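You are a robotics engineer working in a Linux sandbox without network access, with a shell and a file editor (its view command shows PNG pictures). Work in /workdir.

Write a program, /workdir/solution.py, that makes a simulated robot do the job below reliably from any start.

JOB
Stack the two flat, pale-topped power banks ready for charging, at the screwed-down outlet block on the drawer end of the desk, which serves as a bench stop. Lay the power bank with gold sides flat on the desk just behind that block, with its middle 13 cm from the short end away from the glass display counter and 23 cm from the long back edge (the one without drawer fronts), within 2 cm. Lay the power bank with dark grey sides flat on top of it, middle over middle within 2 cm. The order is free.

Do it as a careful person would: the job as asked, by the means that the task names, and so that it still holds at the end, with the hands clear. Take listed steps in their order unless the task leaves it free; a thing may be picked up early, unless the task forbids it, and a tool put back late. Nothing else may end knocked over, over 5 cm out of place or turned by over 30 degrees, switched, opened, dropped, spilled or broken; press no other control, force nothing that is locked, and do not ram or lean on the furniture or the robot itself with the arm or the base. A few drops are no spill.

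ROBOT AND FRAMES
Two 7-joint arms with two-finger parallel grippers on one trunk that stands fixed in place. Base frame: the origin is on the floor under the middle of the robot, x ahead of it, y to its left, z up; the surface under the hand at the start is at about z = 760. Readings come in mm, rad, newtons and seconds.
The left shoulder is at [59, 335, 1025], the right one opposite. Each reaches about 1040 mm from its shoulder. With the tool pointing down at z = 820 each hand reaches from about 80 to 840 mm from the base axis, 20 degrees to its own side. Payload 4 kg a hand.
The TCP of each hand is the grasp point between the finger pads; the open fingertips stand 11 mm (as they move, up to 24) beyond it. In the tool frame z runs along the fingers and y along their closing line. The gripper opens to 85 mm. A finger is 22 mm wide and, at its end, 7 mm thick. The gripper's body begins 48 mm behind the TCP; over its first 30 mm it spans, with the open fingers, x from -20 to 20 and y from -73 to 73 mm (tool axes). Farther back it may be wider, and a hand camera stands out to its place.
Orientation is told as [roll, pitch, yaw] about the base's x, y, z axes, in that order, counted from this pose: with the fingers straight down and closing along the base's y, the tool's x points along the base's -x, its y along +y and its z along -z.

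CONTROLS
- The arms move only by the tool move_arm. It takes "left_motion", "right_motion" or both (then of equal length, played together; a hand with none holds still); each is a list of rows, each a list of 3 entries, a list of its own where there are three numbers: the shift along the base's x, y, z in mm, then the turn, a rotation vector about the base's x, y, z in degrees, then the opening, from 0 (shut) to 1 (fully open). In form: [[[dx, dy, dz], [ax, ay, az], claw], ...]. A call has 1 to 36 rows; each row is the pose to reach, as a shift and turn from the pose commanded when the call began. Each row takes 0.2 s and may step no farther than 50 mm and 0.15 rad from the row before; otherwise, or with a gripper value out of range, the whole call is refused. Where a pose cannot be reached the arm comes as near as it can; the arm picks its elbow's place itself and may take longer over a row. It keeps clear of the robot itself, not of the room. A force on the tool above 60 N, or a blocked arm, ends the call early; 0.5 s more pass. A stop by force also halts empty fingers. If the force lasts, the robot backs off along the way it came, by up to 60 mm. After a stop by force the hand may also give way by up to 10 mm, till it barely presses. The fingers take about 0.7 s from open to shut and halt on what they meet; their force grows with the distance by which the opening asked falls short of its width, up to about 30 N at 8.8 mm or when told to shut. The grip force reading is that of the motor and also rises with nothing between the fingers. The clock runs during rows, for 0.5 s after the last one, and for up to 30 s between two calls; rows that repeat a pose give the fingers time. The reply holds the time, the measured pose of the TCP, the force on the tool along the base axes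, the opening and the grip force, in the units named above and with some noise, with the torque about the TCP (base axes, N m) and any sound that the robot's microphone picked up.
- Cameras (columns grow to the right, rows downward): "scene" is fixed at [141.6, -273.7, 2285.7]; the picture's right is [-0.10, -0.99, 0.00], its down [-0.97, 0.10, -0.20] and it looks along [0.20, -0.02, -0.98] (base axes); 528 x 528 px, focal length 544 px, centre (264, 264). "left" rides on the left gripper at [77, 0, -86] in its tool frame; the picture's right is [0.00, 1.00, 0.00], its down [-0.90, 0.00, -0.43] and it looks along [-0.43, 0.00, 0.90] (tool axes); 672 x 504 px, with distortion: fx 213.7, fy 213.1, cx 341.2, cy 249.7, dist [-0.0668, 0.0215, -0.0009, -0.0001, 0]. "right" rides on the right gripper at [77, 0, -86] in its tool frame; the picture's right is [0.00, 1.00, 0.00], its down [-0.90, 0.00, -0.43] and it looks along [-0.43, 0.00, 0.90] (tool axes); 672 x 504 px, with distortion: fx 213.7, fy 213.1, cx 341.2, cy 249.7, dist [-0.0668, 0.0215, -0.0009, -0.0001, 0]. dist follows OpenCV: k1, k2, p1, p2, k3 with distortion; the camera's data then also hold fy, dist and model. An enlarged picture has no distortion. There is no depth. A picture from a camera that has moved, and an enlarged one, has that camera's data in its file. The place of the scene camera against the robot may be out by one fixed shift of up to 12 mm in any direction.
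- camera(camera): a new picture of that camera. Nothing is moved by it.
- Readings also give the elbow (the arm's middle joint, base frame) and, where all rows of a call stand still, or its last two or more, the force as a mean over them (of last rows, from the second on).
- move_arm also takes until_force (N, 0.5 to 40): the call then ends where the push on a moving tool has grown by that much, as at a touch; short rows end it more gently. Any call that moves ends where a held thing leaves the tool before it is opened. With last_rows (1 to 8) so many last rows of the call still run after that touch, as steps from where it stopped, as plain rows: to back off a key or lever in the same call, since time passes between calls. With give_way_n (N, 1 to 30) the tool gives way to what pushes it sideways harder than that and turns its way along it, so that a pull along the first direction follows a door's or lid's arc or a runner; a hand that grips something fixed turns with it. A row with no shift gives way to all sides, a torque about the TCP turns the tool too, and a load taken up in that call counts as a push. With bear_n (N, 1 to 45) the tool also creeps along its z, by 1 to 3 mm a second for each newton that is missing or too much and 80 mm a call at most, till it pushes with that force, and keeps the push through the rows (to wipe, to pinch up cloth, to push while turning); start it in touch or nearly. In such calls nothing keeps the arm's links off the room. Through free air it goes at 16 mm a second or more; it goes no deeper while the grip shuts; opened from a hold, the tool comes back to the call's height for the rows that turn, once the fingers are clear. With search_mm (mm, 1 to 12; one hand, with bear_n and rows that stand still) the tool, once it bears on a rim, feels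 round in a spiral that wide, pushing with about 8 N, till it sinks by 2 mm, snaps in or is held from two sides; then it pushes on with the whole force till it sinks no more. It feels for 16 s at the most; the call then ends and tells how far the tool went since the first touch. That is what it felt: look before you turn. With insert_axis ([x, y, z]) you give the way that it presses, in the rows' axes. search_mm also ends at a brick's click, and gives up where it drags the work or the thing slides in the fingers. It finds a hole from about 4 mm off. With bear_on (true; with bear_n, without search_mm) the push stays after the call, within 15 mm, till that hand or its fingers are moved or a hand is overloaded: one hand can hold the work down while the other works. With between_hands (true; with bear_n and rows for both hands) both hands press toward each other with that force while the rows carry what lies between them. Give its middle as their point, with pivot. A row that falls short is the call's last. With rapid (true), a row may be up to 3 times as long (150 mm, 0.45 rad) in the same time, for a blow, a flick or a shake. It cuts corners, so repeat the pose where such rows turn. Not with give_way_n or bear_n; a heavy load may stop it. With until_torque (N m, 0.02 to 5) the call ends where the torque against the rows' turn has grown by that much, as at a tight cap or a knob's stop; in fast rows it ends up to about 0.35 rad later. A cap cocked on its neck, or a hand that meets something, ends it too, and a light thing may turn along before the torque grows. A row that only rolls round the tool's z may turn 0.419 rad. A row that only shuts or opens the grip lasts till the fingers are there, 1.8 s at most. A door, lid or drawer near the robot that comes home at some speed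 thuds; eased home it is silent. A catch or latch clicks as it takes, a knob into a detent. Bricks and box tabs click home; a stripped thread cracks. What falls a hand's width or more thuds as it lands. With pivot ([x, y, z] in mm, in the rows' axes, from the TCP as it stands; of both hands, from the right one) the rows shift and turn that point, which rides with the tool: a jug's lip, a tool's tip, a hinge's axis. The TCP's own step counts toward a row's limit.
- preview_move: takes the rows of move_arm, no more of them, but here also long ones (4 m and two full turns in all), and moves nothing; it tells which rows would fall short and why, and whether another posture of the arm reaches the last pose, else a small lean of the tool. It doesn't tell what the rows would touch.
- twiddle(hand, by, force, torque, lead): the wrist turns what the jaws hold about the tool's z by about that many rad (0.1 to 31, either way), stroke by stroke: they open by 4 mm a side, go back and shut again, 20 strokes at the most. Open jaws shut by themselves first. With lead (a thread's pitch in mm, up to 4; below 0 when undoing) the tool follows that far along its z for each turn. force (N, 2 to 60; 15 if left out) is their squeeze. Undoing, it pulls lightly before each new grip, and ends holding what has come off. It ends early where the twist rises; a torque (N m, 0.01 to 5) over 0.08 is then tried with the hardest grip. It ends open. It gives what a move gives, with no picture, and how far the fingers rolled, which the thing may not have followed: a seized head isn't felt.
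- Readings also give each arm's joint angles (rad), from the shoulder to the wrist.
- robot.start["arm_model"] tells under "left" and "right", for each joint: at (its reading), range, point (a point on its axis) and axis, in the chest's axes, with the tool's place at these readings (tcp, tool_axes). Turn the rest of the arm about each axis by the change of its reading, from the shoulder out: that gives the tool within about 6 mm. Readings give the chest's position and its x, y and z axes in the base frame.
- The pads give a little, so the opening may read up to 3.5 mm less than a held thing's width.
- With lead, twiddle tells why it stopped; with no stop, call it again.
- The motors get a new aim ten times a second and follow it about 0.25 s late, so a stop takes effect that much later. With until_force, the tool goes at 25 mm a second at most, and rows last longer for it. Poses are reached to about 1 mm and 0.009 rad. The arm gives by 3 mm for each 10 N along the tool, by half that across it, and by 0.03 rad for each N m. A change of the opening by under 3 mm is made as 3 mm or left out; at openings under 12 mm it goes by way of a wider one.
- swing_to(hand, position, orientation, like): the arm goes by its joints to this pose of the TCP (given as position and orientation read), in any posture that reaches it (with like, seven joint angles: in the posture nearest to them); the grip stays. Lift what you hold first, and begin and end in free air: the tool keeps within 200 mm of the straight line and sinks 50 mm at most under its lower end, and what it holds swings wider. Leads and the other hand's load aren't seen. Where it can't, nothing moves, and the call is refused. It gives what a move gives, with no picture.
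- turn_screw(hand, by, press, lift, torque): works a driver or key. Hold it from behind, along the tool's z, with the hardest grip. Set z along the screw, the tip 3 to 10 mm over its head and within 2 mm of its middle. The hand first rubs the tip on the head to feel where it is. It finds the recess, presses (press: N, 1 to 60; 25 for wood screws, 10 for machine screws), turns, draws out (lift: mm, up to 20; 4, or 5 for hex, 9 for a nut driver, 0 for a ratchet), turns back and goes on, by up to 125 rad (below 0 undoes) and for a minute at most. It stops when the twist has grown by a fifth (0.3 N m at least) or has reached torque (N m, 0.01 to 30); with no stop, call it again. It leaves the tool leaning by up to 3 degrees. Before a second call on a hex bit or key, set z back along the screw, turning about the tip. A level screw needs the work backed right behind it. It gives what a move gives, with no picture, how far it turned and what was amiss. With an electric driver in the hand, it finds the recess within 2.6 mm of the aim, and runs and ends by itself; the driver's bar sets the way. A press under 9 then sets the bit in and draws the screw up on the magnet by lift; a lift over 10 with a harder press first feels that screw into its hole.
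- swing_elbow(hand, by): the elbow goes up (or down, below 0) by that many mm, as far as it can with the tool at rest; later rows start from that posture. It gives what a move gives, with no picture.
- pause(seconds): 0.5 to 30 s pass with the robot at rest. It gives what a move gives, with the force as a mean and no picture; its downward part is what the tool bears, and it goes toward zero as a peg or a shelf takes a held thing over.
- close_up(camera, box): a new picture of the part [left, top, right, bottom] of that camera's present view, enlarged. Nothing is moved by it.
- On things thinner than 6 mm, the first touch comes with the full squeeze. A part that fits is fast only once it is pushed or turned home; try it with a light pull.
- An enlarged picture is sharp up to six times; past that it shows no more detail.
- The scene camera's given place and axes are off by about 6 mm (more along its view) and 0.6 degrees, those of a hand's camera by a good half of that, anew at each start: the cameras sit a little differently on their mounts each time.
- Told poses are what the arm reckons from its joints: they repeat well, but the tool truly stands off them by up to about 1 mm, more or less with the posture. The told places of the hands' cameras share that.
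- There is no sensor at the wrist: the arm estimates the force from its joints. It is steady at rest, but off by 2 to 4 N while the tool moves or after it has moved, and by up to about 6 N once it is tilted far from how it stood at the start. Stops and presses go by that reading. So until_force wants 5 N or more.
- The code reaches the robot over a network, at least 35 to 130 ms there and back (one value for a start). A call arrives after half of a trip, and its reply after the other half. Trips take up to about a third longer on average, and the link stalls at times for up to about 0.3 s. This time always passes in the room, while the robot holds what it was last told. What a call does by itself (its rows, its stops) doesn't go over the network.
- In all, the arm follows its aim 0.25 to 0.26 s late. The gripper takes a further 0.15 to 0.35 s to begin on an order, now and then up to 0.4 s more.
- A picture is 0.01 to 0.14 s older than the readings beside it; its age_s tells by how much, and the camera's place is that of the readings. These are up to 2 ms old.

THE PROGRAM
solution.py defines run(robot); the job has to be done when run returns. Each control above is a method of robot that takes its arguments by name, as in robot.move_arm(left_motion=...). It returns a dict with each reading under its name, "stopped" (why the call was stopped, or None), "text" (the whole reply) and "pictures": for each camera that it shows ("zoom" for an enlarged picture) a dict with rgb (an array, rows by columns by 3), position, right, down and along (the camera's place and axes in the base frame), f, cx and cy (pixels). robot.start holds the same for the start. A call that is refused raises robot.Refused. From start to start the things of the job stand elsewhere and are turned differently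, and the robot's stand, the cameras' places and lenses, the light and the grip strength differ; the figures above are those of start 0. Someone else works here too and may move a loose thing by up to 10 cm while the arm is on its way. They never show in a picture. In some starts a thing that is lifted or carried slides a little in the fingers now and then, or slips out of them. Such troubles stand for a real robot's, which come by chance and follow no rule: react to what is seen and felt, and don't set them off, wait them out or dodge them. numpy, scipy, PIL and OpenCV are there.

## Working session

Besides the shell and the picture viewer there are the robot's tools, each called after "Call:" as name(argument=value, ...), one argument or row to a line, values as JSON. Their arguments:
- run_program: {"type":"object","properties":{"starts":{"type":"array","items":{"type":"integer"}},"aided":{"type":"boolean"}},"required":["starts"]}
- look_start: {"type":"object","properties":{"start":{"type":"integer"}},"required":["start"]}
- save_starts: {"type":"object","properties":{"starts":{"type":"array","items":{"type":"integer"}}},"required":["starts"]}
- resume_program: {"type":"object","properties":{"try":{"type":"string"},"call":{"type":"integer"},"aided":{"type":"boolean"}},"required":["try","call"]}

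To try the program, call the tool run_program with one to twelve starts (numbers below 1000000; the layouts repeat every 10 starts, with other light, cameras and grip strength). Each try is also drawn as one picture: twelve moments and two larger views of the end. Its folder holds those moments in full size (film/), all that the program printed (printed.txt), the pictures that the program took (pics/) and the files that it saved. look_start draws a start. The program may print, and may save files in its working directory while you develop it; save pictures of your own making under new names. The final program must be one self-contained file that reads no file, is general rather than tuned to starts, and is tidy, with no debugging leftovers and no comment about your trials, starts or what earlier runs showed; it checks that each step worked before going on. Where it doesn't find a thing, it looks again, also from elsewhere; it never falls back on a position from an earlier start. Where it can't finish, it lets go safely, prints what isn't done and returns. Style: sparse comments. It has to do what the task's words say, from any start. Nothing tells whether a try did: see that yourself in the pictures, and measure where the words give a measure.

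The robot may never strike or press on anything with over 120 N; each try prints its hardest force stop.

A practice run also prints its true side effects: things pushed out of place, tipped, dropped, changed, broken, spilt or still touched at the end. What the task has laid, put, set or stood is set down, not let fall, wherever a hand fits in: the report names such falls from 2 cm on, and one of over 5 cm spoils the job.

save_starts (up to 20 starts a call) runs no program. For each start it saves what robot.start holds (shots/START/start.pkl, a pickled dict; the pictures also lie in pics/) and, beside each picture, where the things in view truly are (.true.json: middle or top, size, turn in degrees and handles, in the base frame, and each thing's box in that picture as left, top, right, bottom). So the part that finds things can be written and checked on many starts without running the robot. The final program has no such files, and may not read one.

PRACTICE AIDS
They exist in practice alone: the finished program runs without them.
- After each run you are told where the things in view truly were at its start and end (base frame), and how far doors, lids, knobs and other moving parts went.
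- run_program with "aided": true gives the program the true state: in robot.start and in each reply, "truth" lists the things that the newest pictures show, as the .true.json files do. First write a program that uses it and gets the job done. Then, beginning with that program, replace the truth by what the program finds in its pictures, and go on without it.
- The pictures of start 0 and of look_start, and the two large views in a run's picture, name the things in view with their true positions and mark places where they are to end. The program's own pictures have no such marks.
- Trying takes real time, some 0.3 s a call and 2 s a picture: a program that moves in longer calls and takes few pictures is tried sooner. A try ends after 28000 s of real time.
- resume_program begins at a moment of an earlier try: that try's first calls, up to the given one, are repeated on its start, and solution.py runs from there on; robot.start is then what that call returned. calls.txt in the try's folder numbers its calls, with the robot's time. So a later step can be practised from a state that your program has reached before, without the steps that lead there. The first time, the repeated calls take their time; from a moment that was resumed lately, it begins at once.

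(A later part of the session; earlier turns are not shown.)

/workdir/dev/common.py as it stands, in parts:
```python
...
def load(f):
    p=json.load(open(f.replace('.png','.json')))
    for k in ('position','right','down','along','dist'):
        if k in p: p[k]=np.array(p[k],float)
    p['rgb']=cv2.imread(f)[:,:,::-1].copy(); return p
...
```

```bash
cd /workdir; cat > dev/summ.py <<'EOF'
import sys,pickle,numpy as np,glob
from scipy.spatial.transform import Rotation as Ro
for d in sys.argv[1:]:
    L=pickle.load(open(d+'/log.pkl','rb')); print(d); last=None; out=[]; prev={}
    for e in L:
        r=e['reply']
        if 'left_position' in r: last=r
        B={('gold' if t['size'][1]==50 else 'grey'):t for t in r.get('truth',[]) if t['name']=='power bank'}
        if r['stopped'] and 'left the tool' in r['stopped']: out.append(f"SLIP#{e['n']}")
        if e['name']=='camera' and last:
            for k,t in B.items():
                held=last['left_grasp_force']>10 and last['left_opening']>40 and np.linalg.norm(np.array(t['centre'][:2])-last['left_position'][:2])<45
                if held:
                    q=Ro.from_euler('xyz',last['left_orientation']).inv().apply(np.array(t['centre'])-last['left_position'])
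                    out.append(f"{k[:2]}#{e['n']}({q[0]:.0f},{q[2]:.0f},t{t['tilt']})")
                elif k in prev and not prev[k][1] and np.linalg.norm(np.array(t['centre'])-prev[k][0])>5: out.append(f"MOVED {k}#{e['n']} {np.array(t['centre'])-prev[k][0]} hand z {last['left_position'][2]}")
                prev[k]=(np.array(t['centre']),held)
    print('  ',' '.join(out))
EOF
python3 dev/summ.py runs/003_start?; grep -h "desk\|Looking" runs/003_start?/printed.txt | grep -v "held thing" | cut -c1-200
```

```text
runs/003_start0
   go#20(1,-15,t0) go#22(2,-16,t1) go#24(1,-16,t1) go#26(2,-16,t1) MOVED grey#38 [22. 33.  0.] hand z 831.1 MOVED grey#40 [16. 25.  0.] hand z 829.6 gr#55(0,-14,t0) gr#57(-0,-14,t0) gr#60(-0,-14,t0) go#62(-1,-43,t0) gr#62(-1,-15,t0)
runs/003_start1
   go#20(2,-15,t0) go#22(1,-15,t0) go#24(1,-15,t0) go#26(1,-16,t0) gr#44(-0,-14,t0) gr#46(-0,-15,t1) gr#49(-1,-15,t0) go#51(0,-43,t0) gr#51(-1,-15,t0)
runs/003_start2
   go#21(1,-15,t0) go#23(2,-15,t1) go#25(2,-15,t0) go#27(0,-14,t1) gr#45(-0,-14,t0) gr#47(-1,-15,t0) SLIP#48 gr#63(1,-14,t0) gr#65(1,-14,t0) gr#67(0,-14,t0) go#69(-0,-43,t0) gr#69(1,-14,t0)
runs/003_start3
   go#21(2,-15,t0) go#23(1,-16,t0) go#25(2,-15,t1) go#27(2,-16,t0) gr#45(1,-14,t0) gr#47(1,-15,t0) gr#49(1,-14,t0) go#51(2,-43,t0) gr#51(1,-15,t0)
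runs/003_start4
   go#30(2,-15,t0) go#32(2,-15,t0) go#35(2,-15,t0) go#37(3,-15,t1) gr#55(2,-15,t0) gr#57(1,-15,t1) gr#59(2,-15,t1) go#61(2,-43,t0) gr#61(2,-15,t0)
runs/003_start5
   go#20(1,-15,t0) go#22(-0,-15,t0) go#24(1,-15,t0) go#26(1,-15,t0) gr#44(1,-14,t0) gr#46(1,-13,t0) gr#48(1,-13,t0) go#50(1,-42,t0) gr#50(1,-14,t0)
runs/003_start6
   MOVED gold#15 [-29. -46.   1.] hand z 829.0 MOVED gold#19 [-15. -25.  -1.] hand z 1009.8 go#30(1,-15,t0) go#32(1,-16,t0) go#34(3,-15,t0) go#36(1,-15,t0) gr#54(-3,-13,t0) gr#56(-3,-13,t0) SLIP#57 gr#72(-2,-14,t0) gr#74(-3,-14,t0) gr#77(-2,-14,t0) SLIP#78 SLIP#79
runs/003_start7
   go#21(2,-14,t0) go#23(2,-15,t1) go#25(2,-15,t0) go#27(2,-14,t0) gr#45(1,-14,t0) SLIP#48 gr#63(1,-14,t0) gr#65(-0,-15,t0) gr#67(1,-14,t0) go#69(0,-42,t0) gr#69(0,-14,t0)
runs/003_start8
   MOVED gold#15 [ 45. -22.   0.] hand z 830.1 MOVED gold#19 [18. -9.  0.] hand z 1010.0 go#30(1,-15,t0) SLIP#31 go#46(1,-14,t0) SLIP#47 go#62(-2,-15,t0) go#64(-2,-16,t0) go#66(-1,-18,t1) go#68(-1,-18,t1) SLIP#69 gr#86(-1,-14,t0) SLIP#87 gr#102(-2,-14,t0) gr#104(-2,-14,t0) SLIP#105
runs/003_start9
   go#21(2,-15,t0) go#23(2,-16,t0) SLIP#25 MOVED gold#41 [-21. -51.   0.] hand z 1009.6 go#57(2,-15,t0) SLIP#60 go#75(1,-16,t0) go#77(1,-17,t0) SLIP#78
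     desk Desk(corner=array([347.0771816 , 307.95559416]), yaw=np.float64(-0.39218637699646847)) goal [576.2 176.4] mount [-0.6  0.4  1.9] [ 0.02  0.45 -0.94]
Looking again: the grey bank is not where it was.
     desk Desk(corner=array([324.72861805, 294.75369375]), yaw=np.float64(3.1673624160386935)) goal [561.6 177.7] mount [-1.6 -0.5 -6.5] [-0.07  0.28 -0.02]
     desk Desk(corner=array([337.64138487, 322.61540969]), yaw=np.float64(0.39321665233432507)) goal [568.5 194.2] mount [-3.  -2.6 -5.7] [0.08 0.14 0.1 ]
     desk Desk(corner=array([326.86127704, 316.47911412]), yaw=np.float64(-0.3024569117156195)) goal [556.2 185.3] mount [-1.5  1.8 10. ] [ 0.11 -0.21  0.13]
     desk Desk(corner=array([237.02028228, 325.21425798]), yaw=np.float64(6.331057184863549)) goal [480.  221.4] mount [ 1.3 -0.5 -2.5] [ 0.1  -0.23  0.61]
Looking again: the gold bank is not where it was.
     desk Desk(corner=array([284.63789814, 273.32799888]), yaw=np.float64(1.746852491595517)) goal [518.5 150.4] mount [-1.2  2.5  0.2] [-0.06  0.01 -0.05]
     desk Desk(corner=array([291.63841997, 266.80946308]), yaw=np.float64(-6.259765838135327)) goal [506.1 112.5] mount [-0.8 -2.   2.8] [ 0.16 -0.03  0.87]
Looking again: the gold bank is not where it was.
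     desk Desk(corner=array([302.13537616, 300.34913504]), yaw=np.float64(3.3053241201029047)) goal [539.2 183.8] mount [-1.6  3.  -1. ] [-0.06 -0.07  0.01]
     desk Desk(corner=array([313.20647571, 236.18043492]), yaw=np.float64(-2.596868817867299)) goal [537.1  95.9] mount [ 0.6 -1.6  6.1] [ 0.29 -0.07  0.32]
Looking again: the gold bank is not where it was.
     desk Desk(corner=array([242.45752383, 316.75763044]), yaw=np.float64(3.1217807405569693)) goal [479.2 199.5] mount [-2.7  0.8 -4.9] [0.02 0.04 0.33]
Looking again: a finger met something.
Looking again: the gold bank is not where it was.
Looking again: the gold bank is not where it was.
```

```bash
cd /workdir; cat > dev/truthdesk.py <<'EOF'
import json,numpy as np
def things(i):
    T={}
    for s in (i,i+10):
      for c in ('scene','left','right'):
        for t in json.load(open(f'/workdir/shots/{s}/pics/000_{c}.true.json'))['things']: T[t['name']]=t
    return T
raw=[]
for i in range(10):
    T=things(i); m=(np.array(T['charging tester plug']['centre'][:2])+T['heating plate plug']['centre'][:2])/2
    d=m-T["desk's far strip"]['top'][:2]; raw.append((m,np.degrees(np.arctan2(d[1],d[0])),T["desk's far strip"]['yaw']))
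off=[r[2]-r[1] for r in raw]; c=(max(off)+min(off))/2
def frame(i):
    m,a,_=raw[i%10]; yaw=a+c-90; u=np.array([np.cos(np.radians(yaw)),np.sin(np.radians(yaw))]); v=np.array([u[1],-u[0]])
    return m,yaw,u,v
m,yaw,u,v=frame(0); g0=np.array([579.,172])-m; G=np.array([g0@u,g0@v])
def goal(i):
    m,yaw,u,v=frame(i); return m+G[0]*u+G[1]*v,yaw,u,v
if __name__=='__main__':
    print(np.round(off,2),G)
    for i in range(10): print(i,goal(i)[0].round(1),round(goal(i)[1],2))
EOF
python3 dev/truthdesk.py; sed -n '25,60p' runs/003_start9/printed.txt | cut -c1-210
```

```text
[18.71 18.7  17.94 18.43 18.61 18.75 19.   18.67 18.89 18.17] [-85.02336937  -0.16328444]
0 [579. 172.] -1.24
1 [562.1 176. ] 2.77
2 [568.5 195.4] 0.53
3 [556.  187.1] 0.04
4 [479.1 223.5] 6.86
5 [518.  151.6] 1.72
6 [504.9 115.4] -5.53
7 [539.2 185.5] 3.8
8 [537.1  97.7] -2.42
9 [481.1 197.8] 3.3
  #21 camera {'gold': ([461.0, 13.0, 767.0], 123.0, 0, [760.0, 773.0]), 'grey': ([480.0, -141.0, 767.0], 73.0, 0, [760.0, 774.0])}
  #22 t=34.3 move l [462.8, 11.2, 809.5] yaw 123 F[0.3, -0.3, -0.1] o=49.9 g=40.8  
  #23 camera {'gold': ([462.0, 13.0, 794.0], 123.0, 0, [787.0, 801.0]), 'grey': ([480.0, -141.0, 767.0], 73.0, 0, [760.0, 774.0])}
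  #24 t=35.1 move l [449.5, 11.3, 809.4] yaw 123 F[0.3, 0.9, -0.5] o=49.9 g=40.5  
  #25 t=37.4 move l [435.1, 173.5, 808.7] yaw 96 F[0.8, -0.2, 0.8] o=22.4 g=1.7 stopped in row 9 (left hand): the held thing left the tool; the commanded p 
Looking again: the left hand did not get to its place (stopped in row 9 (left hand): the held thing left the tool; the commanded pose is now the measured one).
  #26 t=38.7 move l [434.7, 173.6, 854.4] yaw 96 F[0.3, -0.4, 0.7] o=0.0 g=31.3  
  #27 t=39.8 move l [435.1, 173.4, 904.8] yaw 97 F[0.7, -0.4, 1.0] o=0.0 g=31.4  
  #28 t=43.0 move l [448.5, 27.8, 1009.6] yaw 3 F[0.4, 0.3, 0.9] o=0.0 g=31.9  
  #29 camera {'gold': ([439.0, 121.0, 766.0], 108.0, 0, [760.0, 773.0]), 'grey': ([480.0, -141.0, 767.0], 73.0, 0, [760.0, 774.0])}
     found {'gold': ([439.3, 119.8], 108.0, 'raised 3.4 tilt 3.1 q 1.00'), 'grey': ([478.1, -143.1], 73.2, 'raised 6.0 tilt 0.5 q 1.00')}
  #30 t=46.1 move l [448.4, 27.8, 1009.6] yaw 3 F[-0.8, 0.3, 1.1] o=85.1 g=0.0  
  #31 t=49.7 move l [439.0, 119.3, 904.7] yaw 108 F[0.4, -0.4, -0.1] o=85.1 g=0.1  
  #32 camera {'gold': ([439.0, 121.0, 766.0], 108.0, 0, [760.0, 773.0]), 'grey': ([480.0, -141.0, 767.0], 73.0, 0, [760.0, 774.0])}
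     found {'gold': ([440.4, 120.2], 107.4, 'raised 4.3 tilt 3.8 q 1.00')}
  #33 t=51.0 move l [439.9, 121.5, 830.0] yaw 107 F[-0.3, -0.7, 1.5] o=85.1 g=0.0  
  #34 camera {'gold': ([439.0, 121.0, 766.0], 108.0, 0, [760.0, 773.0]), 'grey': ([480.0, -141.0, 767.0], 73.0, 0, [760.0, 774.0])}
     found {'gold': ([441.0, 120.2], 107.3, 'raised 4.9 tilt 2.1 q 1.00')}
  #35 t=52.5 move l [439.8, 121.8, 829.9] yaw 107 F[-0.4, -0.6, 1.8] o=71.9 g=0.0  
  #36 t=53.3 move l [439.7, 123.0, 809.5] yaw 107 F[-0.2, -0.7, 0.7] o=71.9 g=0.1  
  #37 t=56.2 move l [440.5, 122.2, 788.7] yaw 107 F[0.2, 0.6, 2.1] o=71.9 g=0.2 stopped in row 12 (left hand): the force on the tool changed by as much as  
Looking again: a finger met something.
  #38 t=57.6 move l [440.5, 122.5, 834.0] yaw 107 F[0.1, -0.6, 1.3] o=71.9 g=0.0  
  #39 t=58.6 move l [439.7, 122.5, 904.7] yaw 107 F[-0.9, -0.1, -0.2] o=71.9 g=0.1  
  #40 t=62.0 move l [448.8, 26.9, 1009.6] yaw 3 F[0.7, -0.5, 0.9] o=71.9 g=0.0  
  #41 camera {'gold': ([418.0, 70.0, 766.0], 107.0, 0, [760.0, 773.0]), 'grey': ([480.0, -141.0, 767.0], 73.0, 0, [760.0, 774.0])}
     found {'gold': ([417.1, 67.3], 107.3, 'raised 6.8 tilt 3.8 q 1.00'), 'grey': ([477.4, -142.5], 73.3, 'raised 7.0 tilt 0.1 q 1.00')}
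  #42 t=64.5 move l [448.9, 28.1, 1009.9] yaw 3 F[0.8, -0.1, 0.3] o=85.1 g=0.0  
  #43 t=67.9 move l [417.1, 66.8, 904.9] yaw 107 F[-0.5, -1.1, 0.2] o=85.1 g=0.2  
  #44 camera {'gold': ([418.0, 70.0, 766.0], 107.0, 0, [760.0, 773.0]), 'grey': ([480.0, -141.0, 767.0], 73.0, 0, [760.0, 774.0])}
     found {}
Looking again: the gold bank is not where it was.
  #45 t=71.8 move l [449.1, 27.1, 1009.4] yaw 3 F[-0.1, -1.2, 0.1] o=85.1 g=0.0  
  #46 camera {'gold': ([418.0, 70.0, 766.0], 107.0, 0, [760.0, 773.0]), 'grey': ([480.0, -141.0, 767.0], 73.0, 0, [760.0, 774.0])}
     found {'gold': ([417.6, 67.8], 107.4, 'raised 6.3 tilt 4.3 q 1.00'), 'grey': ([478.1, -142.5], 73.0, 'raised 5.8 tilt 0.5 q 1.00')}
  #47 t=73.7 move l [449.0, 27.5, 1009.8] yaw 3 F[-0.7, -1.0, 0.4] o=85.1 g=0.1  
```

Call:
look_start(
  start=6,
)

```text
clock: 0.0
left_position: [433.5, 154.0, 1048.4]
left_orientation: [0.002, 0.0, 0.0]
left_wrist_force: [0.0, 0.0, 0.0]
left_torque: [0.0, 0.0, 0.0]
left_opening: 85.1
left_grasp_force: 0.0
left_joint angles: [-0.019, 0.321, -0.632, 1.532, 0.195, 1.353, 2.512]
left_elbow: [189.0, 339.1, 1425.1]
right_position: [568.6, -313.1, 954.9]
right_orientation: [-0.002, 0.0, 0.002]
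right_wrist_force: [0.0, 0.0, 0.0]
right_torque: [0.0, 0.0, 0.0]
right_opening: 85.1
right_grasp_force: 0.0
right_joint angles: [-0.541, 0.824, -1.15, 1.393, 0.749, 1.395, 2.534]
right_elbow: [316.9, -493.9, 1315.0]
chest position: [-0.1, -0.0, 1024.8]
chest axes: [[1.0, 0.0003, 0.0], [-0.0003, 1.0, 0.0], [0.0, 0.0, 1.0]]
pictures: runs/004_start6/pics/000_scene.png, runs/004_start6/pics/000_right.png, runs/004_start6/pics/000_left.png
```

```bash
cd /workdir; wc -l dev/*.py; cat dev/core.py
```

```text
   17 dev/common.py
  510 dev/core.py
   18 dev/summ.py
   21 dev/truthdesk.py
   97 dev/vis.py
   44 dev/wrap.py
  707 total
"""Stack the two power banks behind the outlet block: gold sides below, dark grey sides on top.

Lengths are in mm and yaws in degrees. Desk coordinates are (distance from the back edge,
distance from the short end at the outlet block).
"""
from dataclasses import dataclass

import cv2
import numpy as np
from scipy import ndimage
from scipy.optimize import least_squares
from scipy.spatial.transform import Rotation

DESK_Z = 760.0
GOAL = np.array([230.0, 130.0])
FINGER_ROOM = np.array([-6.0, 0.0])  # taken from the tolerance, for the finger beside the block
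LENGTH = 100.0
WIDTH = {"gold": 50.0, "grey": 54.0}
THICK = {"gold": 13.0, "grey": 14.0}
RIM = 1.3
FULL_OPENING = 85.0
TRAVEL_Z = DESK_Z + 145.0
CARRY_LIFT = 27.0
REACH = 700.0
ROUNDS = 16
UP = np.array([0.0, 0.0, 1.0])


class Retry(Exception):
    """A step did not work; look again and carry on from what is seen."""


class GiveUp(Exception):
    """The job cannot be finished."""


def heading(yaw):
    return np.array([np.cos(np.radians(yaw)), np.sin(np.radians(yaw))])


def turn(yaw):
    return Rotation.from_euler("z", yaw, degrees=True)


def wrap(angle, about, period=180.0):
    return (angle - about + period / 2) % period - period / 2 + about


def at_height(xy, z):
    return np.concatenate([xy, np.full(np.shape(xy)[:-1] + (1,), z)], axis=-1)


def grid(centre, yaw, along, across):
    return centre + along[:, None, None] * heading(yaw) + across[None, :, None] * heading(yaw + 90)


def tip_length(opening):
    """How far the fingertips stand beyond the TCP: they swing on links."""
    return np.sqrt(57.2 ** 2 - (opening / 2 - 6) ** 2) - 33.0


@dataclass
class Desk:
    corner: np.ndarray
    yaw: float

    @property
    def axes(self):
        return np.array([heading(self.yaw), heading(self.yaw - 90)])

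    def to_base(self, place):
        return self.corner + np.asarray(place, float) @ self.axes

    def to_desk(self, point):
        return (np.asarray(point)[..., :2] - self.corner) @ self.axes.T


@dataclass
class Bank:
    kind: str
    top: np.ndarray  # middle of the top face
    axes: np.ndarray  # columns: along, across, normal
    quality: float = 0.0

    @property
    def xy(self):
        return (self.top - self.axes[:, 2] * THICK[self.kind] / 2)[:2]

    @property
    def yaw(self):
        return np.degrees(np.arctan2(self.axes[1, 0], self.axes[0, 0]))

    @property
    def tilt(self):
        return np.degrees(np.arccos(min(self.axes[2, 2], 1.0)))

    @property
    def raised(self):
        return self.top[2] - THICK[self.kind] - DESK_Z

    def distance(self, xy):
        local = np.abs((xy - self.xy) @ np.array([heading(self.yaw), heading(self.yaw + 90)]).T)
        return np.linalg.norm(np.maximum(local - [LENGTH / 2, WIDTH[self.kind] / 2], 0), axis=-1)


class View:
    """A hand camera's picture, sampled at points of the base frame."""

    def __init__(self, picture, mount):
        self.picture = picture
        self.remount(mount)
        self.rgb = np.asarray(picture["rgb"], np.float32)
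        self.grey = self.rgb.mean(axis=2)
        self.white = np.median(self.rgb[self.grey >= np.percentile(self.grey, 75)], axis=0)
        # Gold and dark grey both lack blue, so either rim shows in this channel.
        self.blue = np.log(self.rgb[..., 2] + 0.15 * self.white[2])
        dark = (self.grey < 0.36 * self.white.mean()).astype(np.uint8)
        dark[:int(picture["cy"]) + 15] = 0
        labels = cv2.connectedComponents(cv2.morphologyEx(dark, cv2.MORPH_OPEN, np.ones((9, 9))))[1]
        gripper = np.isin(labels, labels[-1][labels[-1] > 0]).astype(np.uint8)
        self.clear = 1 - cv2.dilate(gripper, np.ones((15, 15)))
        self.clear[:3] = self.clear[-3:] = self.clear[:, :3] = self.clear[:, -3:] = 0

    def remount(self, mount):
        told = np.array([self.picture[name] for name in ("right", "down", "along")], float).T
        self.position = np.asarray(self.picture["position"], float) + told @ mount[:3]
        self.axes = told @ Rotation.from_rotvec(mount[3:]).as_matrix()

    def sample(self, image, points):
        """The image's values at a 2-D array of points, and which of the points are in sight."""
        lens = self.picture
        local = (points - self.position) @ self.axes
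        depth = np.maximum(local[..., 2], 1.0)
        x, y = np.clip(local[..., 0] / depth, -3, 3), np.clip(local[..., 1] / depth, -3, 3)
        k1, k2, p1, p2, k3 = lens.get("dist", np.zeros(5))
        r2 = x * x + y * y
        gain = 1 + r2 * (k1 + r2 * (k2 + r2 * k3))
        col = lens["f"] * (x * gain + 2 * p1 * x * y + p2 * (r2 + 2 * x * x)) + lens["cx"]
        row = lens.get("fy", lens["f"]) * (y * gain + p1 * (r2 + 2 * y * y) + 2 * p2 * x * y) + lens["cy"]
        col, row = (col - 0.5).astype(np.float32), (row - 0.5).astype(np.float32)
        values = cv2.remap(image, col, row, cv2.INTER_LINEAR, borderMode=cv2.BORDER_REPLICATE)
        return values, cv2.remap(self.clear, col, row, cv2.INTER_NEAREST) > 0

    def onto_level(self, rays, z):
        return self.position + rays * ((z - self.position[2]) / rays[..., 2:])


def rough_corner(view):
    """The desk's corner to the robot's left, from where the pale top borders on the floor."""
    xy = grid(np.zeros(2), 0, np.arange(100.0, 760, 2), np.arange(-400.0, 640, 2))
    grey, seen = view.sample(view.grey, at_height(xy, DESK_Z))
    pale = (grey > 0.75 * view.white.mean()) & seen
    floor = cv2.morphologyEx((~pale & seen).astype(np.uint8), cv2.MORPH_OPEN, np.ones((13, 13))) > 0
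    borders = xy[1:][pale[1:] & floor[:-1]], xy[:, :-1][pale[:, :-1] & floor[:, 1:]]
    best, desk = 0, None
    for yaw in np.arange(-35, 35, 0.5):
        axes = Desk(np.zeros(2), yaw).axes
        counts = np.array([np.histogram(points @ axis, 1000, (-1000, 1000))[0]
                           for points, axis in zip(borders, axes)])
        counts = ndimage.convolve1d(counts, [1, 1, 1], axis=1)
        votes = counts.max(axis=1)
        if votes.min() > 50 and votes.sum() > best:
            best, desk = votes.sum(), Desk((counts.argmax(axis=1) * 2.0 - 999) @ axes, yaw)
    return desk


def edge_rays(view, desk):
    """Sight lines (camera axes) to the desk's back edge and to its short end."""
    across, along = np.arange(-18, 18.1, 0.25), np.arange(15.0, 420, 4)
    rays = []
    for inward, onward in (desk.axes, desk.axes[::-1]):
        xy = desk.corner + along[:, None, None] * onward + across[None, :, None] * inward
        grey, seen = view.sample(view.grey, at_height(xy, DESK_Z))
        grey /= view.white.mean()
        peak = ndimage.gaussian_filter1d(grey, 4, axis=1, order=1)[:, 16:-16].argmax(axis=1) + 16
        rows = np.arange(len(along))
        inside, outside = grey[rows, peak + 16], grey[rows, peak - 16]
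        good = seen.all(axis=1) & (inside > 0.65) & (outside < 0.82 * inside)
        local = (at_height(xy[rows, peak][good], DESK_Z) - view.position) @ view.axes
        rays.append(local[np.linalg.norm(local[:, :2], axis=1) < 1.3 * local[:, 2]])
    return rays


def fit_desk(views, desk):
    """Fit the desk's corner and the error of the camera's mount to the edges in all views."""
    rays = [edge_rays(view, desk) for view in views]
    if sum(min(len(back), len(end)) >= 10 for back, end in rays) < 2:
        return None

    def misses(x):
        guess, out = Desk(x[:2], x[2]), []
        for view, edges in zip(views, rays):
            view.remount(x[3:])
            out += [guess.to_desk(view.onto_level(edge @ view.axes.T, DESK_Z))[:, i]
                    for i, edge in enumerate(edges)]
        return np.concatenate(out)

    spread = np.array([1.5, 1.5, 1.5, 0.003, 0.003, 0.003])
    fit = least_squares(lambda x: np.r_[misses(x), 0.5 * x[3:] / spread],
                        np.r_[desk.corner, desk.yaw, np.zeros(6)], loss="soft_l1", x_scale="jac")
    if np.percentile(np.abs(misses(fit.x)), 75) > 2.0:
        return None
    return Desk(fit.x[:2], fit.x[2]), fit.x[3:]


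def outline_candidates(view, centre, radius, z):
    """Places and yaws where a pale rectangle of a power bank's size has a rim on all sides."""
    pixel = 1.5
    half = int((radius + 60) / pixel)
    steps = np.arange(-half, half + 1) * pixel
    blue, seen = view.sample(cv2.GaussianBlur(view.blue, (0, 0), 0.7),
                             at_height(grid(centre, 0, steps, steps), z))
    blue = cv2.GaussianBlur(blue, (0, 0), 0.6)
    layers = np.dstack([cv2.Sobel(blue, -1, 0, 1) / 8, cv2.Sobel(blue, -1, 1, 0) / 8,
                        seen.astype(np.float32)])
    found = []
    for yaw in range(0, 180, 3):
        c, s = heading(yaw).tolist()
        warp = np.array([[c, s, half * (1 - c - s)], [-s, c, half * (1 - c + s)]])
        dx, dy, seen = cv2.split(cv2.warpAffine(layers, warp, blue.shape,
                                                flags=cv2.INTER_LINEAR | cv2.WARP_INVERSE_MAP))
        slopes, sides = (dx * c + dy * s, dy * c - dx * s), []
        for axis, offset, span in ((0, 48.5, 34), (1, 24.5, 80)):
            box = (1, int(span / pixel)) if axis else (int(span / pixel), 1)
            share = np.maximum(cv2.blur(seen, box), 0.5)
            for sign in (1, -1):
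                edge = np.maximum(-sign * slopes[axis] - np.abs(slopes[1 - axis]), 0)
                edge = cv2.blur(seen * edge / (edge + 0.015), box) / share
                edge = cv2.dilate(edge, np.ones((1, 3) if axis else (3, 1)))
                sides.append(np.roll(edge, -sign * round(offset / pixel), axis))
        score = 0.75 * np.mean(sides, axis=0) + 0.25 * np.min(sides, axis=0)
        for i, j in np.argwhere((score > 0.3) & (score == cv2.dilate(score, np.ones((15, 15))))):
            if np.hypot(steps[i], steps[j]) < radius:
                found.append((score[i, j], centre + steps[i] * heading(yaw) + steps[j] * heading(yaw + 90), yaw))
    kept = []
    for _, xy, yaw in sorted(found, key=lambda item: -item[0]):
        if len(kept) < 8 and all(np.linalg.norm(xy - other) > 15 for other, _ in kept):
            kept.append((xy, yaw))
    return kept


def face_outline(kind):
    """Points on the straight edges of the top face, their outward normals and their side's number."""
    a, b = LENGTH / 2 - RIM, WIDTH[kind] / 2 - RIM
    points = [(t, s * b) for s in (1, -1) for t in np.linspace(9 - a, a - 9, 30)]
    points += [(s * a, t) for s in (1, -1) for t in np.linspace(8 - b, b - 8, 15)]
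    side = np.repeat(np.arange(4), (30, 30, 15, 15))
    return np.array(points), np.array([[0.0, 1], [0, -1], [1, 0], [-1, 0]])[side], side


def fit_bank(view, guess):
    """Fit the top face's pose to the rim. Its quality is the share of the rim that agrees."""
    points, normals, side = face_outline(guess.kind)
    top, axes, total = guess.top.copy(), guess.axes.copy(), np.zeros(6)
    prior = np.array([0.01, 0.01, 0.03, 5.0, 5.0, 0.01])
    for reach in (6.0, 4.0, 2.5, 2.0):
        steps = np.arange(-reach - 2, reach + 2.01, 0.25)
        probes = top + (points[:, None] + steps[:, None] * normals[:, None]) @ axes[:, :2].T
        blue, seen = view.sample(view.blue, probes)
        seen = seen.all(axis=1)
        fall = -4 * ndimage.gaussian_filter(blue, (0.7, 2), order=(0, 1))[:, 8:-8]
        peak, strength = fall.argmax(axis=1), np.maximum(fall.max(axis=1), 0)
        eye = (view.position - top) @ axes
        blur = 0.3 * np.linalg.norm(eye) / view.picture["f"]  # a thin rim is seen to begin early
        offset = steps[8:-8][peak] + blur
        trust = seen * strength / (strength + 0.02) * (peak > 0) * (peak < fall.shape[1] - 1)
        rise = ((points - eye[:2]) * normals).sum(axis=1) / eye[2]
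        slopes = np.c_[normals, rise, rise * points[:, 1], -rise * points[:, 0],
                       points[:, 0] * normals[:, 1] - points[:, 1] * normals[:, 0]]
        weight = trust
        for _ in range(6):
            step = np.linalg.lstsq(np.vstack([slopes * weight[:, None], np.diag(prior)]),
                                   np.r_[offset * weight, -prior * total], rcond=None)[0]
            miss = offset - slopes @ step
            weight = trust / np.hypot(1, miss / 0.7)
        total += step
        top, axes = top + axes @ step[:3], axes @ Rotation.from_rotvec(step[3:]).as_matrix()
    agrees = seen & (np.abs(miss) < 1.0) & (strength > 0.012)
    support = [agrees[side == i].sum() / max(seen[side == i].sum(), 0.3 * (side == i).sum()) for i in range(4)]
    return Bank(guess.kind, top, axes, 0.75 * np.mean(support) + 0.25 * min(support))


def colours(view, bank):
    """How yellow the rim is, and how evenly pale the top face, both against the desk around."""
    points, normals, _ = face_outline(bank.kind)
    steps = np.arange(0, 20, 0.5)
    rgb, seen = view.sample(view.rgb, bank.top + (points[:, None] + steps[:, None] * normals[:, None])
                            @ bank.axes[:, :2].T)
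    inner = grid(np.zeros(2), 0, np.linspace(-42, 42, 29), np.linspace(-18, 18, 13))
    face, face_seen = view.sample(view.grey, bank.top + inner @ bank.axes[:, :2].T)
    seen = seen.all(axis=1)
    if seen.sum() < 10 or not face_seen.any():
        return 0.0, 0.0
    desk = np.median(rgb[seen, -8:], axis=(0, 1))
    rim = rgb[seen, :10] / np.maximum(desk, 1)
    rim = rim[np.arange(len(rim)), rim[..., 2].argmin(axis=1)]
    yellow = (rim[:, :2].mean(axis=1) - rim[:, 2]) / np.maximum(1 - rim[:, 2], 0.3)
    return np.percentile(yellow, 70), np.percentile(face[face_seen], 3) / desk.mean()


def find_banks(view, centre, radius, z=DESK_Z + 16):
    """The power banks within the radius, by kind."""
    banks = {}
    for xy, yaw in outline_candidates(view, centre, radius, z):
        guesses = [Bank(kind, at_height(xy, z), turn(yaw).as_matrix()) for kind in WIDTH]
        for bank in (fit_bank(view, guess) for guess in guesses):
            yellow, pale = colours(view, bank)
            plausible = bank.quality > 0.75 and pale > 0.6 and (yellow > 0.17) == (bank.kind == "gold")
            if plausible and (bank.kind not in banks or bank.quality > banks[bank.kind].quality):
                banks[bank.kind] = bank
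    return banks


def settled(view, bank):
    """Use the known height of a bank that lies flat on the desk or on the other one."""
    for level in (0.0, THICK["grey" if bank.kind == "gold" else "gold"]):
        if bank.tilt < 5 and abs(bank.raised - level) < 5:
            top = view.onto_level(bank.top - view.position, DESK_Z + level + THICK[bank.kind])
            return Bank(bank.kind, top, turn(bank.yaw).as_matrix(), bank.quality)
    return bank


class Hand:
    def __init__(self, robot, side):
        self.robot, self.side = robot, side
        self.sign = 1 if side == "left" else -1
        self.shoulder = np.array(robot.start["arm_model"][side]["point"][1][:2])
        self.reply = robot.start
        self.claw = 1.0
        self.mount = np.zeros(6)

    def reading(self, name):
        return np.array(self.reply[f"{self.side}_{name}"], float)

    @property
    def position(self):
        return self.reading("position")

    @property
    def rotation(self):
        return Rotation.from_euler("xyz", self.reading("orientation"))

    @property
    def yaw(self):
        return wrap(np.degrees(self.reading("orientation")[2]), 90 * self.sign, 360)

    def grip_yaw(self, yaw):
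        return wrap(yaw, 90 * self.sign)

    def reaches(self, xy):
        return np.linalg.norm(xy - self.shoulder) < REACH

    def play(self, rows, **options):
        self.reply = self.robot.move_arm(**{f"{self.side}_motion": rows}, **options)
        return self.reply["stopped"]

    def shift(self, by, rotvec=np.zeros(3), step=40.0, **options):
        """Move in a straight line; returns why it was stopped, or None."""
        count = int(max(np.linalg.norm(by) / step, np.linalg.norm(rotvec) / 0.13)) + 1
        for first in range(0, count, 36):
            parts = np.arange(1, min(36, count - first) + 1) / count
            stopped = self.play([[(by * part).tolist(), np.degrees(rotvec * part).tolist(), self.claw]
                                 for part in parts], **options)
            if stopped:
                return stopped
        return None

    def go(self, position, yaw, step=40.0, **options):
        if abs(yaw - self.yaw) > 170:
            self.go((self.position + position) / 2, (self.yaw + yaw) / 2, step, **options)
        stopped = self.shift(position - self.position, (turn(yaw) * self.rotation.inv()).as_rotvec(),
                             step, **options)
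        if stopped or np.linalg.norm(self.position - position) > 8:
            raise Retry(f"the {self.side} hand did not get to its place ({stopped or 'out of reach'})")

    def feel_down(self, z, force=7.0):
        """Sink towards that height; true if something was touched on the way."""
        return bool(self.shift(UP * (z - self.position[2]), step=2.5, until_force=force))

    def rise(self):
        if self.position[2] < TRAVEL_Z - 40:
            self.shift(UP * 45, step=12)
        if self.position[2] < TRAVEL_Z - 5:
            self.shift(UP * (TRAVEL_Z - self.position[2]))

    def travel(self, xy, z, yaw):
        self.rise()
        self.go(at_height(xy, max(z, TRAVEL_Z)), yaw)
        if z < TRAVEL_Z:
            self.go(at_height(xy, z), yaw)

    def park(self):
        self.travel(np.array([400.0, 540.0 * self.sign]), 1040, 30 * self.sign)

    def set_opening(self, opening):
        self.claw = min(opening / FULL_OPENING, 1.0)
        self.play([[[0, 0, 0], [0, 0, 0], self.claw]] * 2)

    def holds(self, kind):
        return self.claw == 0 and -4 < self.reading("opening") - WIDTH[kind] < 2.5

    def look(self):
        return View(self.robot.camera(camera=self.side)["pictures"][self.side], self.mount)


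class Job:
    def __init__(self, robot):
        self.left, self.right = Hand(robot, "left"), Hand(robot, "right")
        self.desk = None

    def measure_desk(self):
        hand = self.left
        for x, y, z in ((450, 100, 1080), (400, 220, 1120), (360, 20, 1100), (500, 320, 1080)):
            hand.travel(np.array([x, y], float), z, 0)
            views = [hand.look()]
            desk = rough_corner(views[0])
            if desk is None:
                continue
            # Seen with the hand turned three ways, the camera's own error shows and is taken out.
            for place, yaw in (((130, 60), 90), ((50, 130), 170)):
                hand.travel(desk.to_base(place), DESK_Z + 180, desk.yaw + yaw)
                views.append(hand.look())
            fit = fit_desk(views, desk)
            if fit:
                self.desk, hand.mount = fit
                return
        raise GiveUp("the desk's corner was not found")

    def survey(self):
        hand, desk = self.left, self.desk
        hand.travel(desk.to_base((190, 300)), DESK_Z + 250, desk.yaw)
        view = hand.look()
        return find_banks(view, desk.to_base((160, 330)), 330)

    def pick(self, hand, bank):
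        kind = bank.kind
        hand.rise()
        hand.set_opening(FULL_OPENING)
        for z in (TRAVEL_Z, DESK_Z + 70):
            for _ in range(3):
                hand.travel(bank.xy, z, hand.grip_yaw(bank.yaw)) if z == TRAVEL_Z else hand.go(at_height(bank.xy, z), hand.grip_yaw(bank.yaw))
                view = hand.look()
                seen = find_banks(view, bank.xy, 130 if z == TRAVEL_Z else 30).get(kind)
                if seen is None:
                    raise Retry(f"the {kind} bank is not where it was")
                moved = np.linalg.norm(seen.xy - bank.xy)
                bank = settled(view, seen)
                if moved < 15:
                    break
        opening = WIDTH[kind] + 22
        if self.desk.to_desk(bank.xy)[0] > 200 and self.desk.to_desk(bank.xy)[1] < 260:
            opening = WIDTH[kind] + 10
        hand.set_opening(opening)
        hand.go(at_height(bank.xy, DESK_Z + 50), hand.grip_yaw(bank.yaw))
        floor = DESK_Z + tip_length(opening)
        hand.feel_down(floor - 5)
        if hand.position[2] > floor + 4:
            raise Retry("a finger met something")
        hand.shift(UP * (tip_length(WIDTH[kind]) - tip_length(opening) + 1.5))
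        hand.set_opening(0)
        if not hand.holds(kind):
            hand.set_opening(opening)
            raise Retry(f"the {kind} bank was missed")
        hand.look()

    def carry(self, hand, kind, place, via, level):
        desk = self.desk
        grip_z = hand.position[2]
        z = grip_z + CARRY_LIFT
        hand.go(at_height(hand.position[:2], z), hand.yaw, 10)
        hand.look()
        start = desk.to_desk(hand.position)
        if start[0] > 200:
            hand.go(at_height(desk.to_base((190, start[1])), z), hand.yaw, 20)
        yaw = hand.grip_yaw(desk.yaw + 90)
        hand.go(at_height(desk.to_base(via), z), yaw, 20)
        hand.look()
        hand.go(at_height(desk.to_base(place), z), yaw, 15)
        hand.look()
        if not hand.holds(kind):
            raise Retry(f"the {kind} bank slipped out")
        touched = hand.feel_down(grip_z + level - 6)
        print("set down", touched, hand.position[2] - grip_z - level)
        hand.set_opening(WIDTH[kind] + 6)
        hand.rise()
        hand.look()

    def do(self):
        self.right.park()
        self.measure_desk()
        spot = GOAL + FINGER_ROOM
        for _ in range(6):
            try:
                banks = self.survey()
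                gold, grey = banks.get("gold"), banks.get("grey")
                if grey and np.linalg.norm(self.desk.to_desk(grey.xy) - spot) < 60:
                    return
                if gold and np.linalg.norm(self.desk.to_desk(gold.xy) - spot) > 10:
                    self.pick(self.left, gold)
                    self.carry(self.left, "gold", spot, spot - (40, 0), 0)
                elif gold and grey:
                    self.pick(self.left, grey)
                    place = self.desk.to_desk(gold.xy)
                    self.carry(self.left, "grey", place, place + (-8, 115), THICK["gold"])
            except Retry as reason:
                print(f"Looking again: {reason}.")


def run(robot):
    Job(robot).do()
```

```bash
cd /workdir; cat dev/wrap.py dev/summ.py dev/common.py dev/truthdesk.py; ls runs runs/003_start0 shots | head -80
```

```text
# ---- development wrapper ----
import pickle as _pickle
_run = run
class _Spy:
    def __init__(s, robot):
        s._r = robot; s.start = robot.start; s.Refused = robot.Refused; s.log = []; s.n = 0
    def __getattr__(s, name):
        f = getattr(s._r, name)
        def call(**kw):
            r = f(**kw); s.n += 1
            tr = r.get("truth") or []
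            banks = {("gold" if t["size"][1] == 50 else "grey"): (t["centre"], t["yaw"], t.get("tilt"), t.get("foot_top_z")) for t in tr if t["name"] == "power bank" }
            s.log.append(dict(n=s.n, name=name, reply={k: v for k, v in r.items() if k != "pictures"}, pics={c: {k: v for k, v in p.items()} for c, p in r["pictures"].items()}, mount=_JOB[0].left.mount.copy()))
            side = "right" if "right_motion" in kw or kw.get("camera") == "right" else "left"
            if side + "_position" in r:
                print(f"  #{s.n} t={r.get('clock')} {name[:4]} {side[0]} {r[side+'_position']} yaw {np.degrees(r[side+'_orientation'][2]):.0f} F{r[side+'_wrist_force']} o={r[side+'_opening']} g={r[side+'_grasp_force']} {(r['stopped'] or '')[:75]} {banks if name=='camera' else ''}", *[l for l in r['text'].split('\n') if 'sound' in l or 'heard' in l])
            else:
                print(f"  #{s.n} {name} {banks}")
            return r
        return call
_JOB = []
_init = Job.__init__
def _i(self, robot):
    _init(self, robot); _JOB.append(self)
Job.__init__ = _i
_fb = find_banks
def find_banks(view, *a, **k):
    b = _fb(view, *a, **k)
    print("     found", {k: (v.xy.round(1).tolist(), round(float(v.yaw % 180), 1), "raised %.1f tilt %.1f q %.2f" % (v.raised, v.tilt, v.quality)) for k, v in b.items()})
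    return b
_fd = fit_desk
def fit_desk(*a):
    r = _fd(*a)
    if r: print("     desk", r[0], "goal", r[0].to_base(GOAL).round(1), "mount", r[1][:3].round(1), np.degrees(r[1][3:]).round(2))
    else: print("     desk fit failed")
    return r
def run(robot):
    spy = _Spy(robot)
    try:
        _run(spy)
    finally:
        _pickle.dump(spy.log, open("log.pkl", "wb"))
import sys,pickle,numpy as np,glob
from scipy.spatial.transform import Rotation as Ro
for d in sys.argv[1:]:
    L=pickle.load(open(d+'/log.pkl','rb')); print(d); last=None; out=[]; prev={}
    for e in L:
        r=e['reply']
        if 'left_position' in r: last=r
        B={('gold' if t['size'][1]==50 else 'grey'):t for t in r.get('truth',[]) if t['name']=='power bank'}
        if r['stopped'] and 'left the tool' in r['stopped']: out.append(f"SLIP#{e['n']}")
        if e['name']=='camera' and last:
            for k,t in B.items():
                held=last['left_grasp_force']>10 and last['left_opening']>40 and np.linalg.norm(np.array(t['centre'][:2])-last['left_position'][:2])<45
                if held:
                    q=Ro.from_euler('xyz',last['left_orientation']).inv().apply(np.array(t['centre'])-last['left_position'])
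                    out.append(f"{k[:2]}#{e['n']}({q[0]:.0f},{q[2]:.0f},t{t['tilt']})")
                elif k in prev and not prev[k][1] and np.linalg.norm(np.array(t['centre'])-prev[k][0])>5: out.append(f"MOVED {k}#{e['n']} {np.array(t['centre'])-prev[k][0]} hand z {last['left_position'][2]}")
                prev[k]=(np.array(t['centre']),held)
    print('  ',' '.join(out))
import json,cv2,numpy as np
def load(f):
    p=json.load(open(f.replace('.png','.json')))
    for k in ('position','right','down','along','dist'):
        if k in p: p[k]=np.array(p[k],float)
    p['rgb']=cv2.imread(f)[:,:,::-1].copy(); return p
def project(p,P):
    d=np.asarray(P,float)-p['position']; z=d@p['along']; z=np.where(z>1,z,np.nan)
    x=d@p['right']/z; y=d@p['down']/z
    if p.get('dist') is not None:
        k1,k2,p1,p2,k3=p['dist']; r=x*x+y*y; g=1+r*(k1+r*(k2+r*k3))
        x,y=x*g+2*p1*x*y+p2*(r+2*x*x), y*g+p1*(r+2*y*y)+2*p2*x*y
    return np.stack([p['f']*x+p['cx'],p.get('fy',p['f'])*y+p['cy']],-1)
def top(p,x0,x1,y0,y1,z,res):
    X,Y=np.meshgrid(np.arange(x1,x0,-res),np.arange(y1,y0,-res),indexing='ij')
    uv=np.nan_to_num(project(p,np.stack([X,Y,np.full_like(X,z)],-1)),nan=-9).astype(np.float32)
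    return cv2.remap(p['rgb'],uv[...,0]-.5,uv[...,1]-.5,cv2.INTER_CUBIC)
import json,numpy as np
def things(i):
    T={}
    for s in (i,i+10):
      for c in ('scene','left','right'):
        for t in json.load(open(f'/workdir/shots/{s}/pics/000_{c}.true.json'))['things']: T[t['name']]=t
    return T
raw=[]
for i in range(10):
    T=things(i); m=(np.array(T['charging tester plug']['centre'][:2])+T['heating plate plug']['centre'][:2])/2
    d=m-T["desk's far strip"]['top'][:2]; raw.append((m,np.degrees(np.arctan2(d[1],d[0])),T["desk's far strip"]['yaw']))
off=[r[2]-r[1] for r in raw]; c=(max(off)+min(off))/2
def frame(i):
    m,a,_=raw[i%10]; yaw=a+c-90; u=np.array([np.cos(np.radians(yaw)),np.sin(np.radians(yaw))]); v=np.array([u[1],-u[0]])
    return m,yaw,u,v
m,yaw,u,v=frame(0); g0=np.array([579.,172])-m; G=np.array([g0@u,g0@v])
def goal(i):
    m,yaw,u,v=frame(i); return m+G[0]*u+G[1]*v,yaw,u,v
if __name__=='__main__':
    print(np.round(off,2),G)
    for i in range(10): print(i,goal(i)[0].round(1),round(goal(i)[1],2))
runs:
002_start0
003_start0
003_start1
003_start2
003_start3
003_start4
003_start5
003_start6
003_start7
003_start8
003_start9
004_start6

runs/003_start0:
calls.txt
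film
film.png
log.pkl
pics
printed.txt
solution.py

shots:
0
1
10
11
12
13
14
15
16
17
18
19
2
3
4
5
6
7
8
9
```

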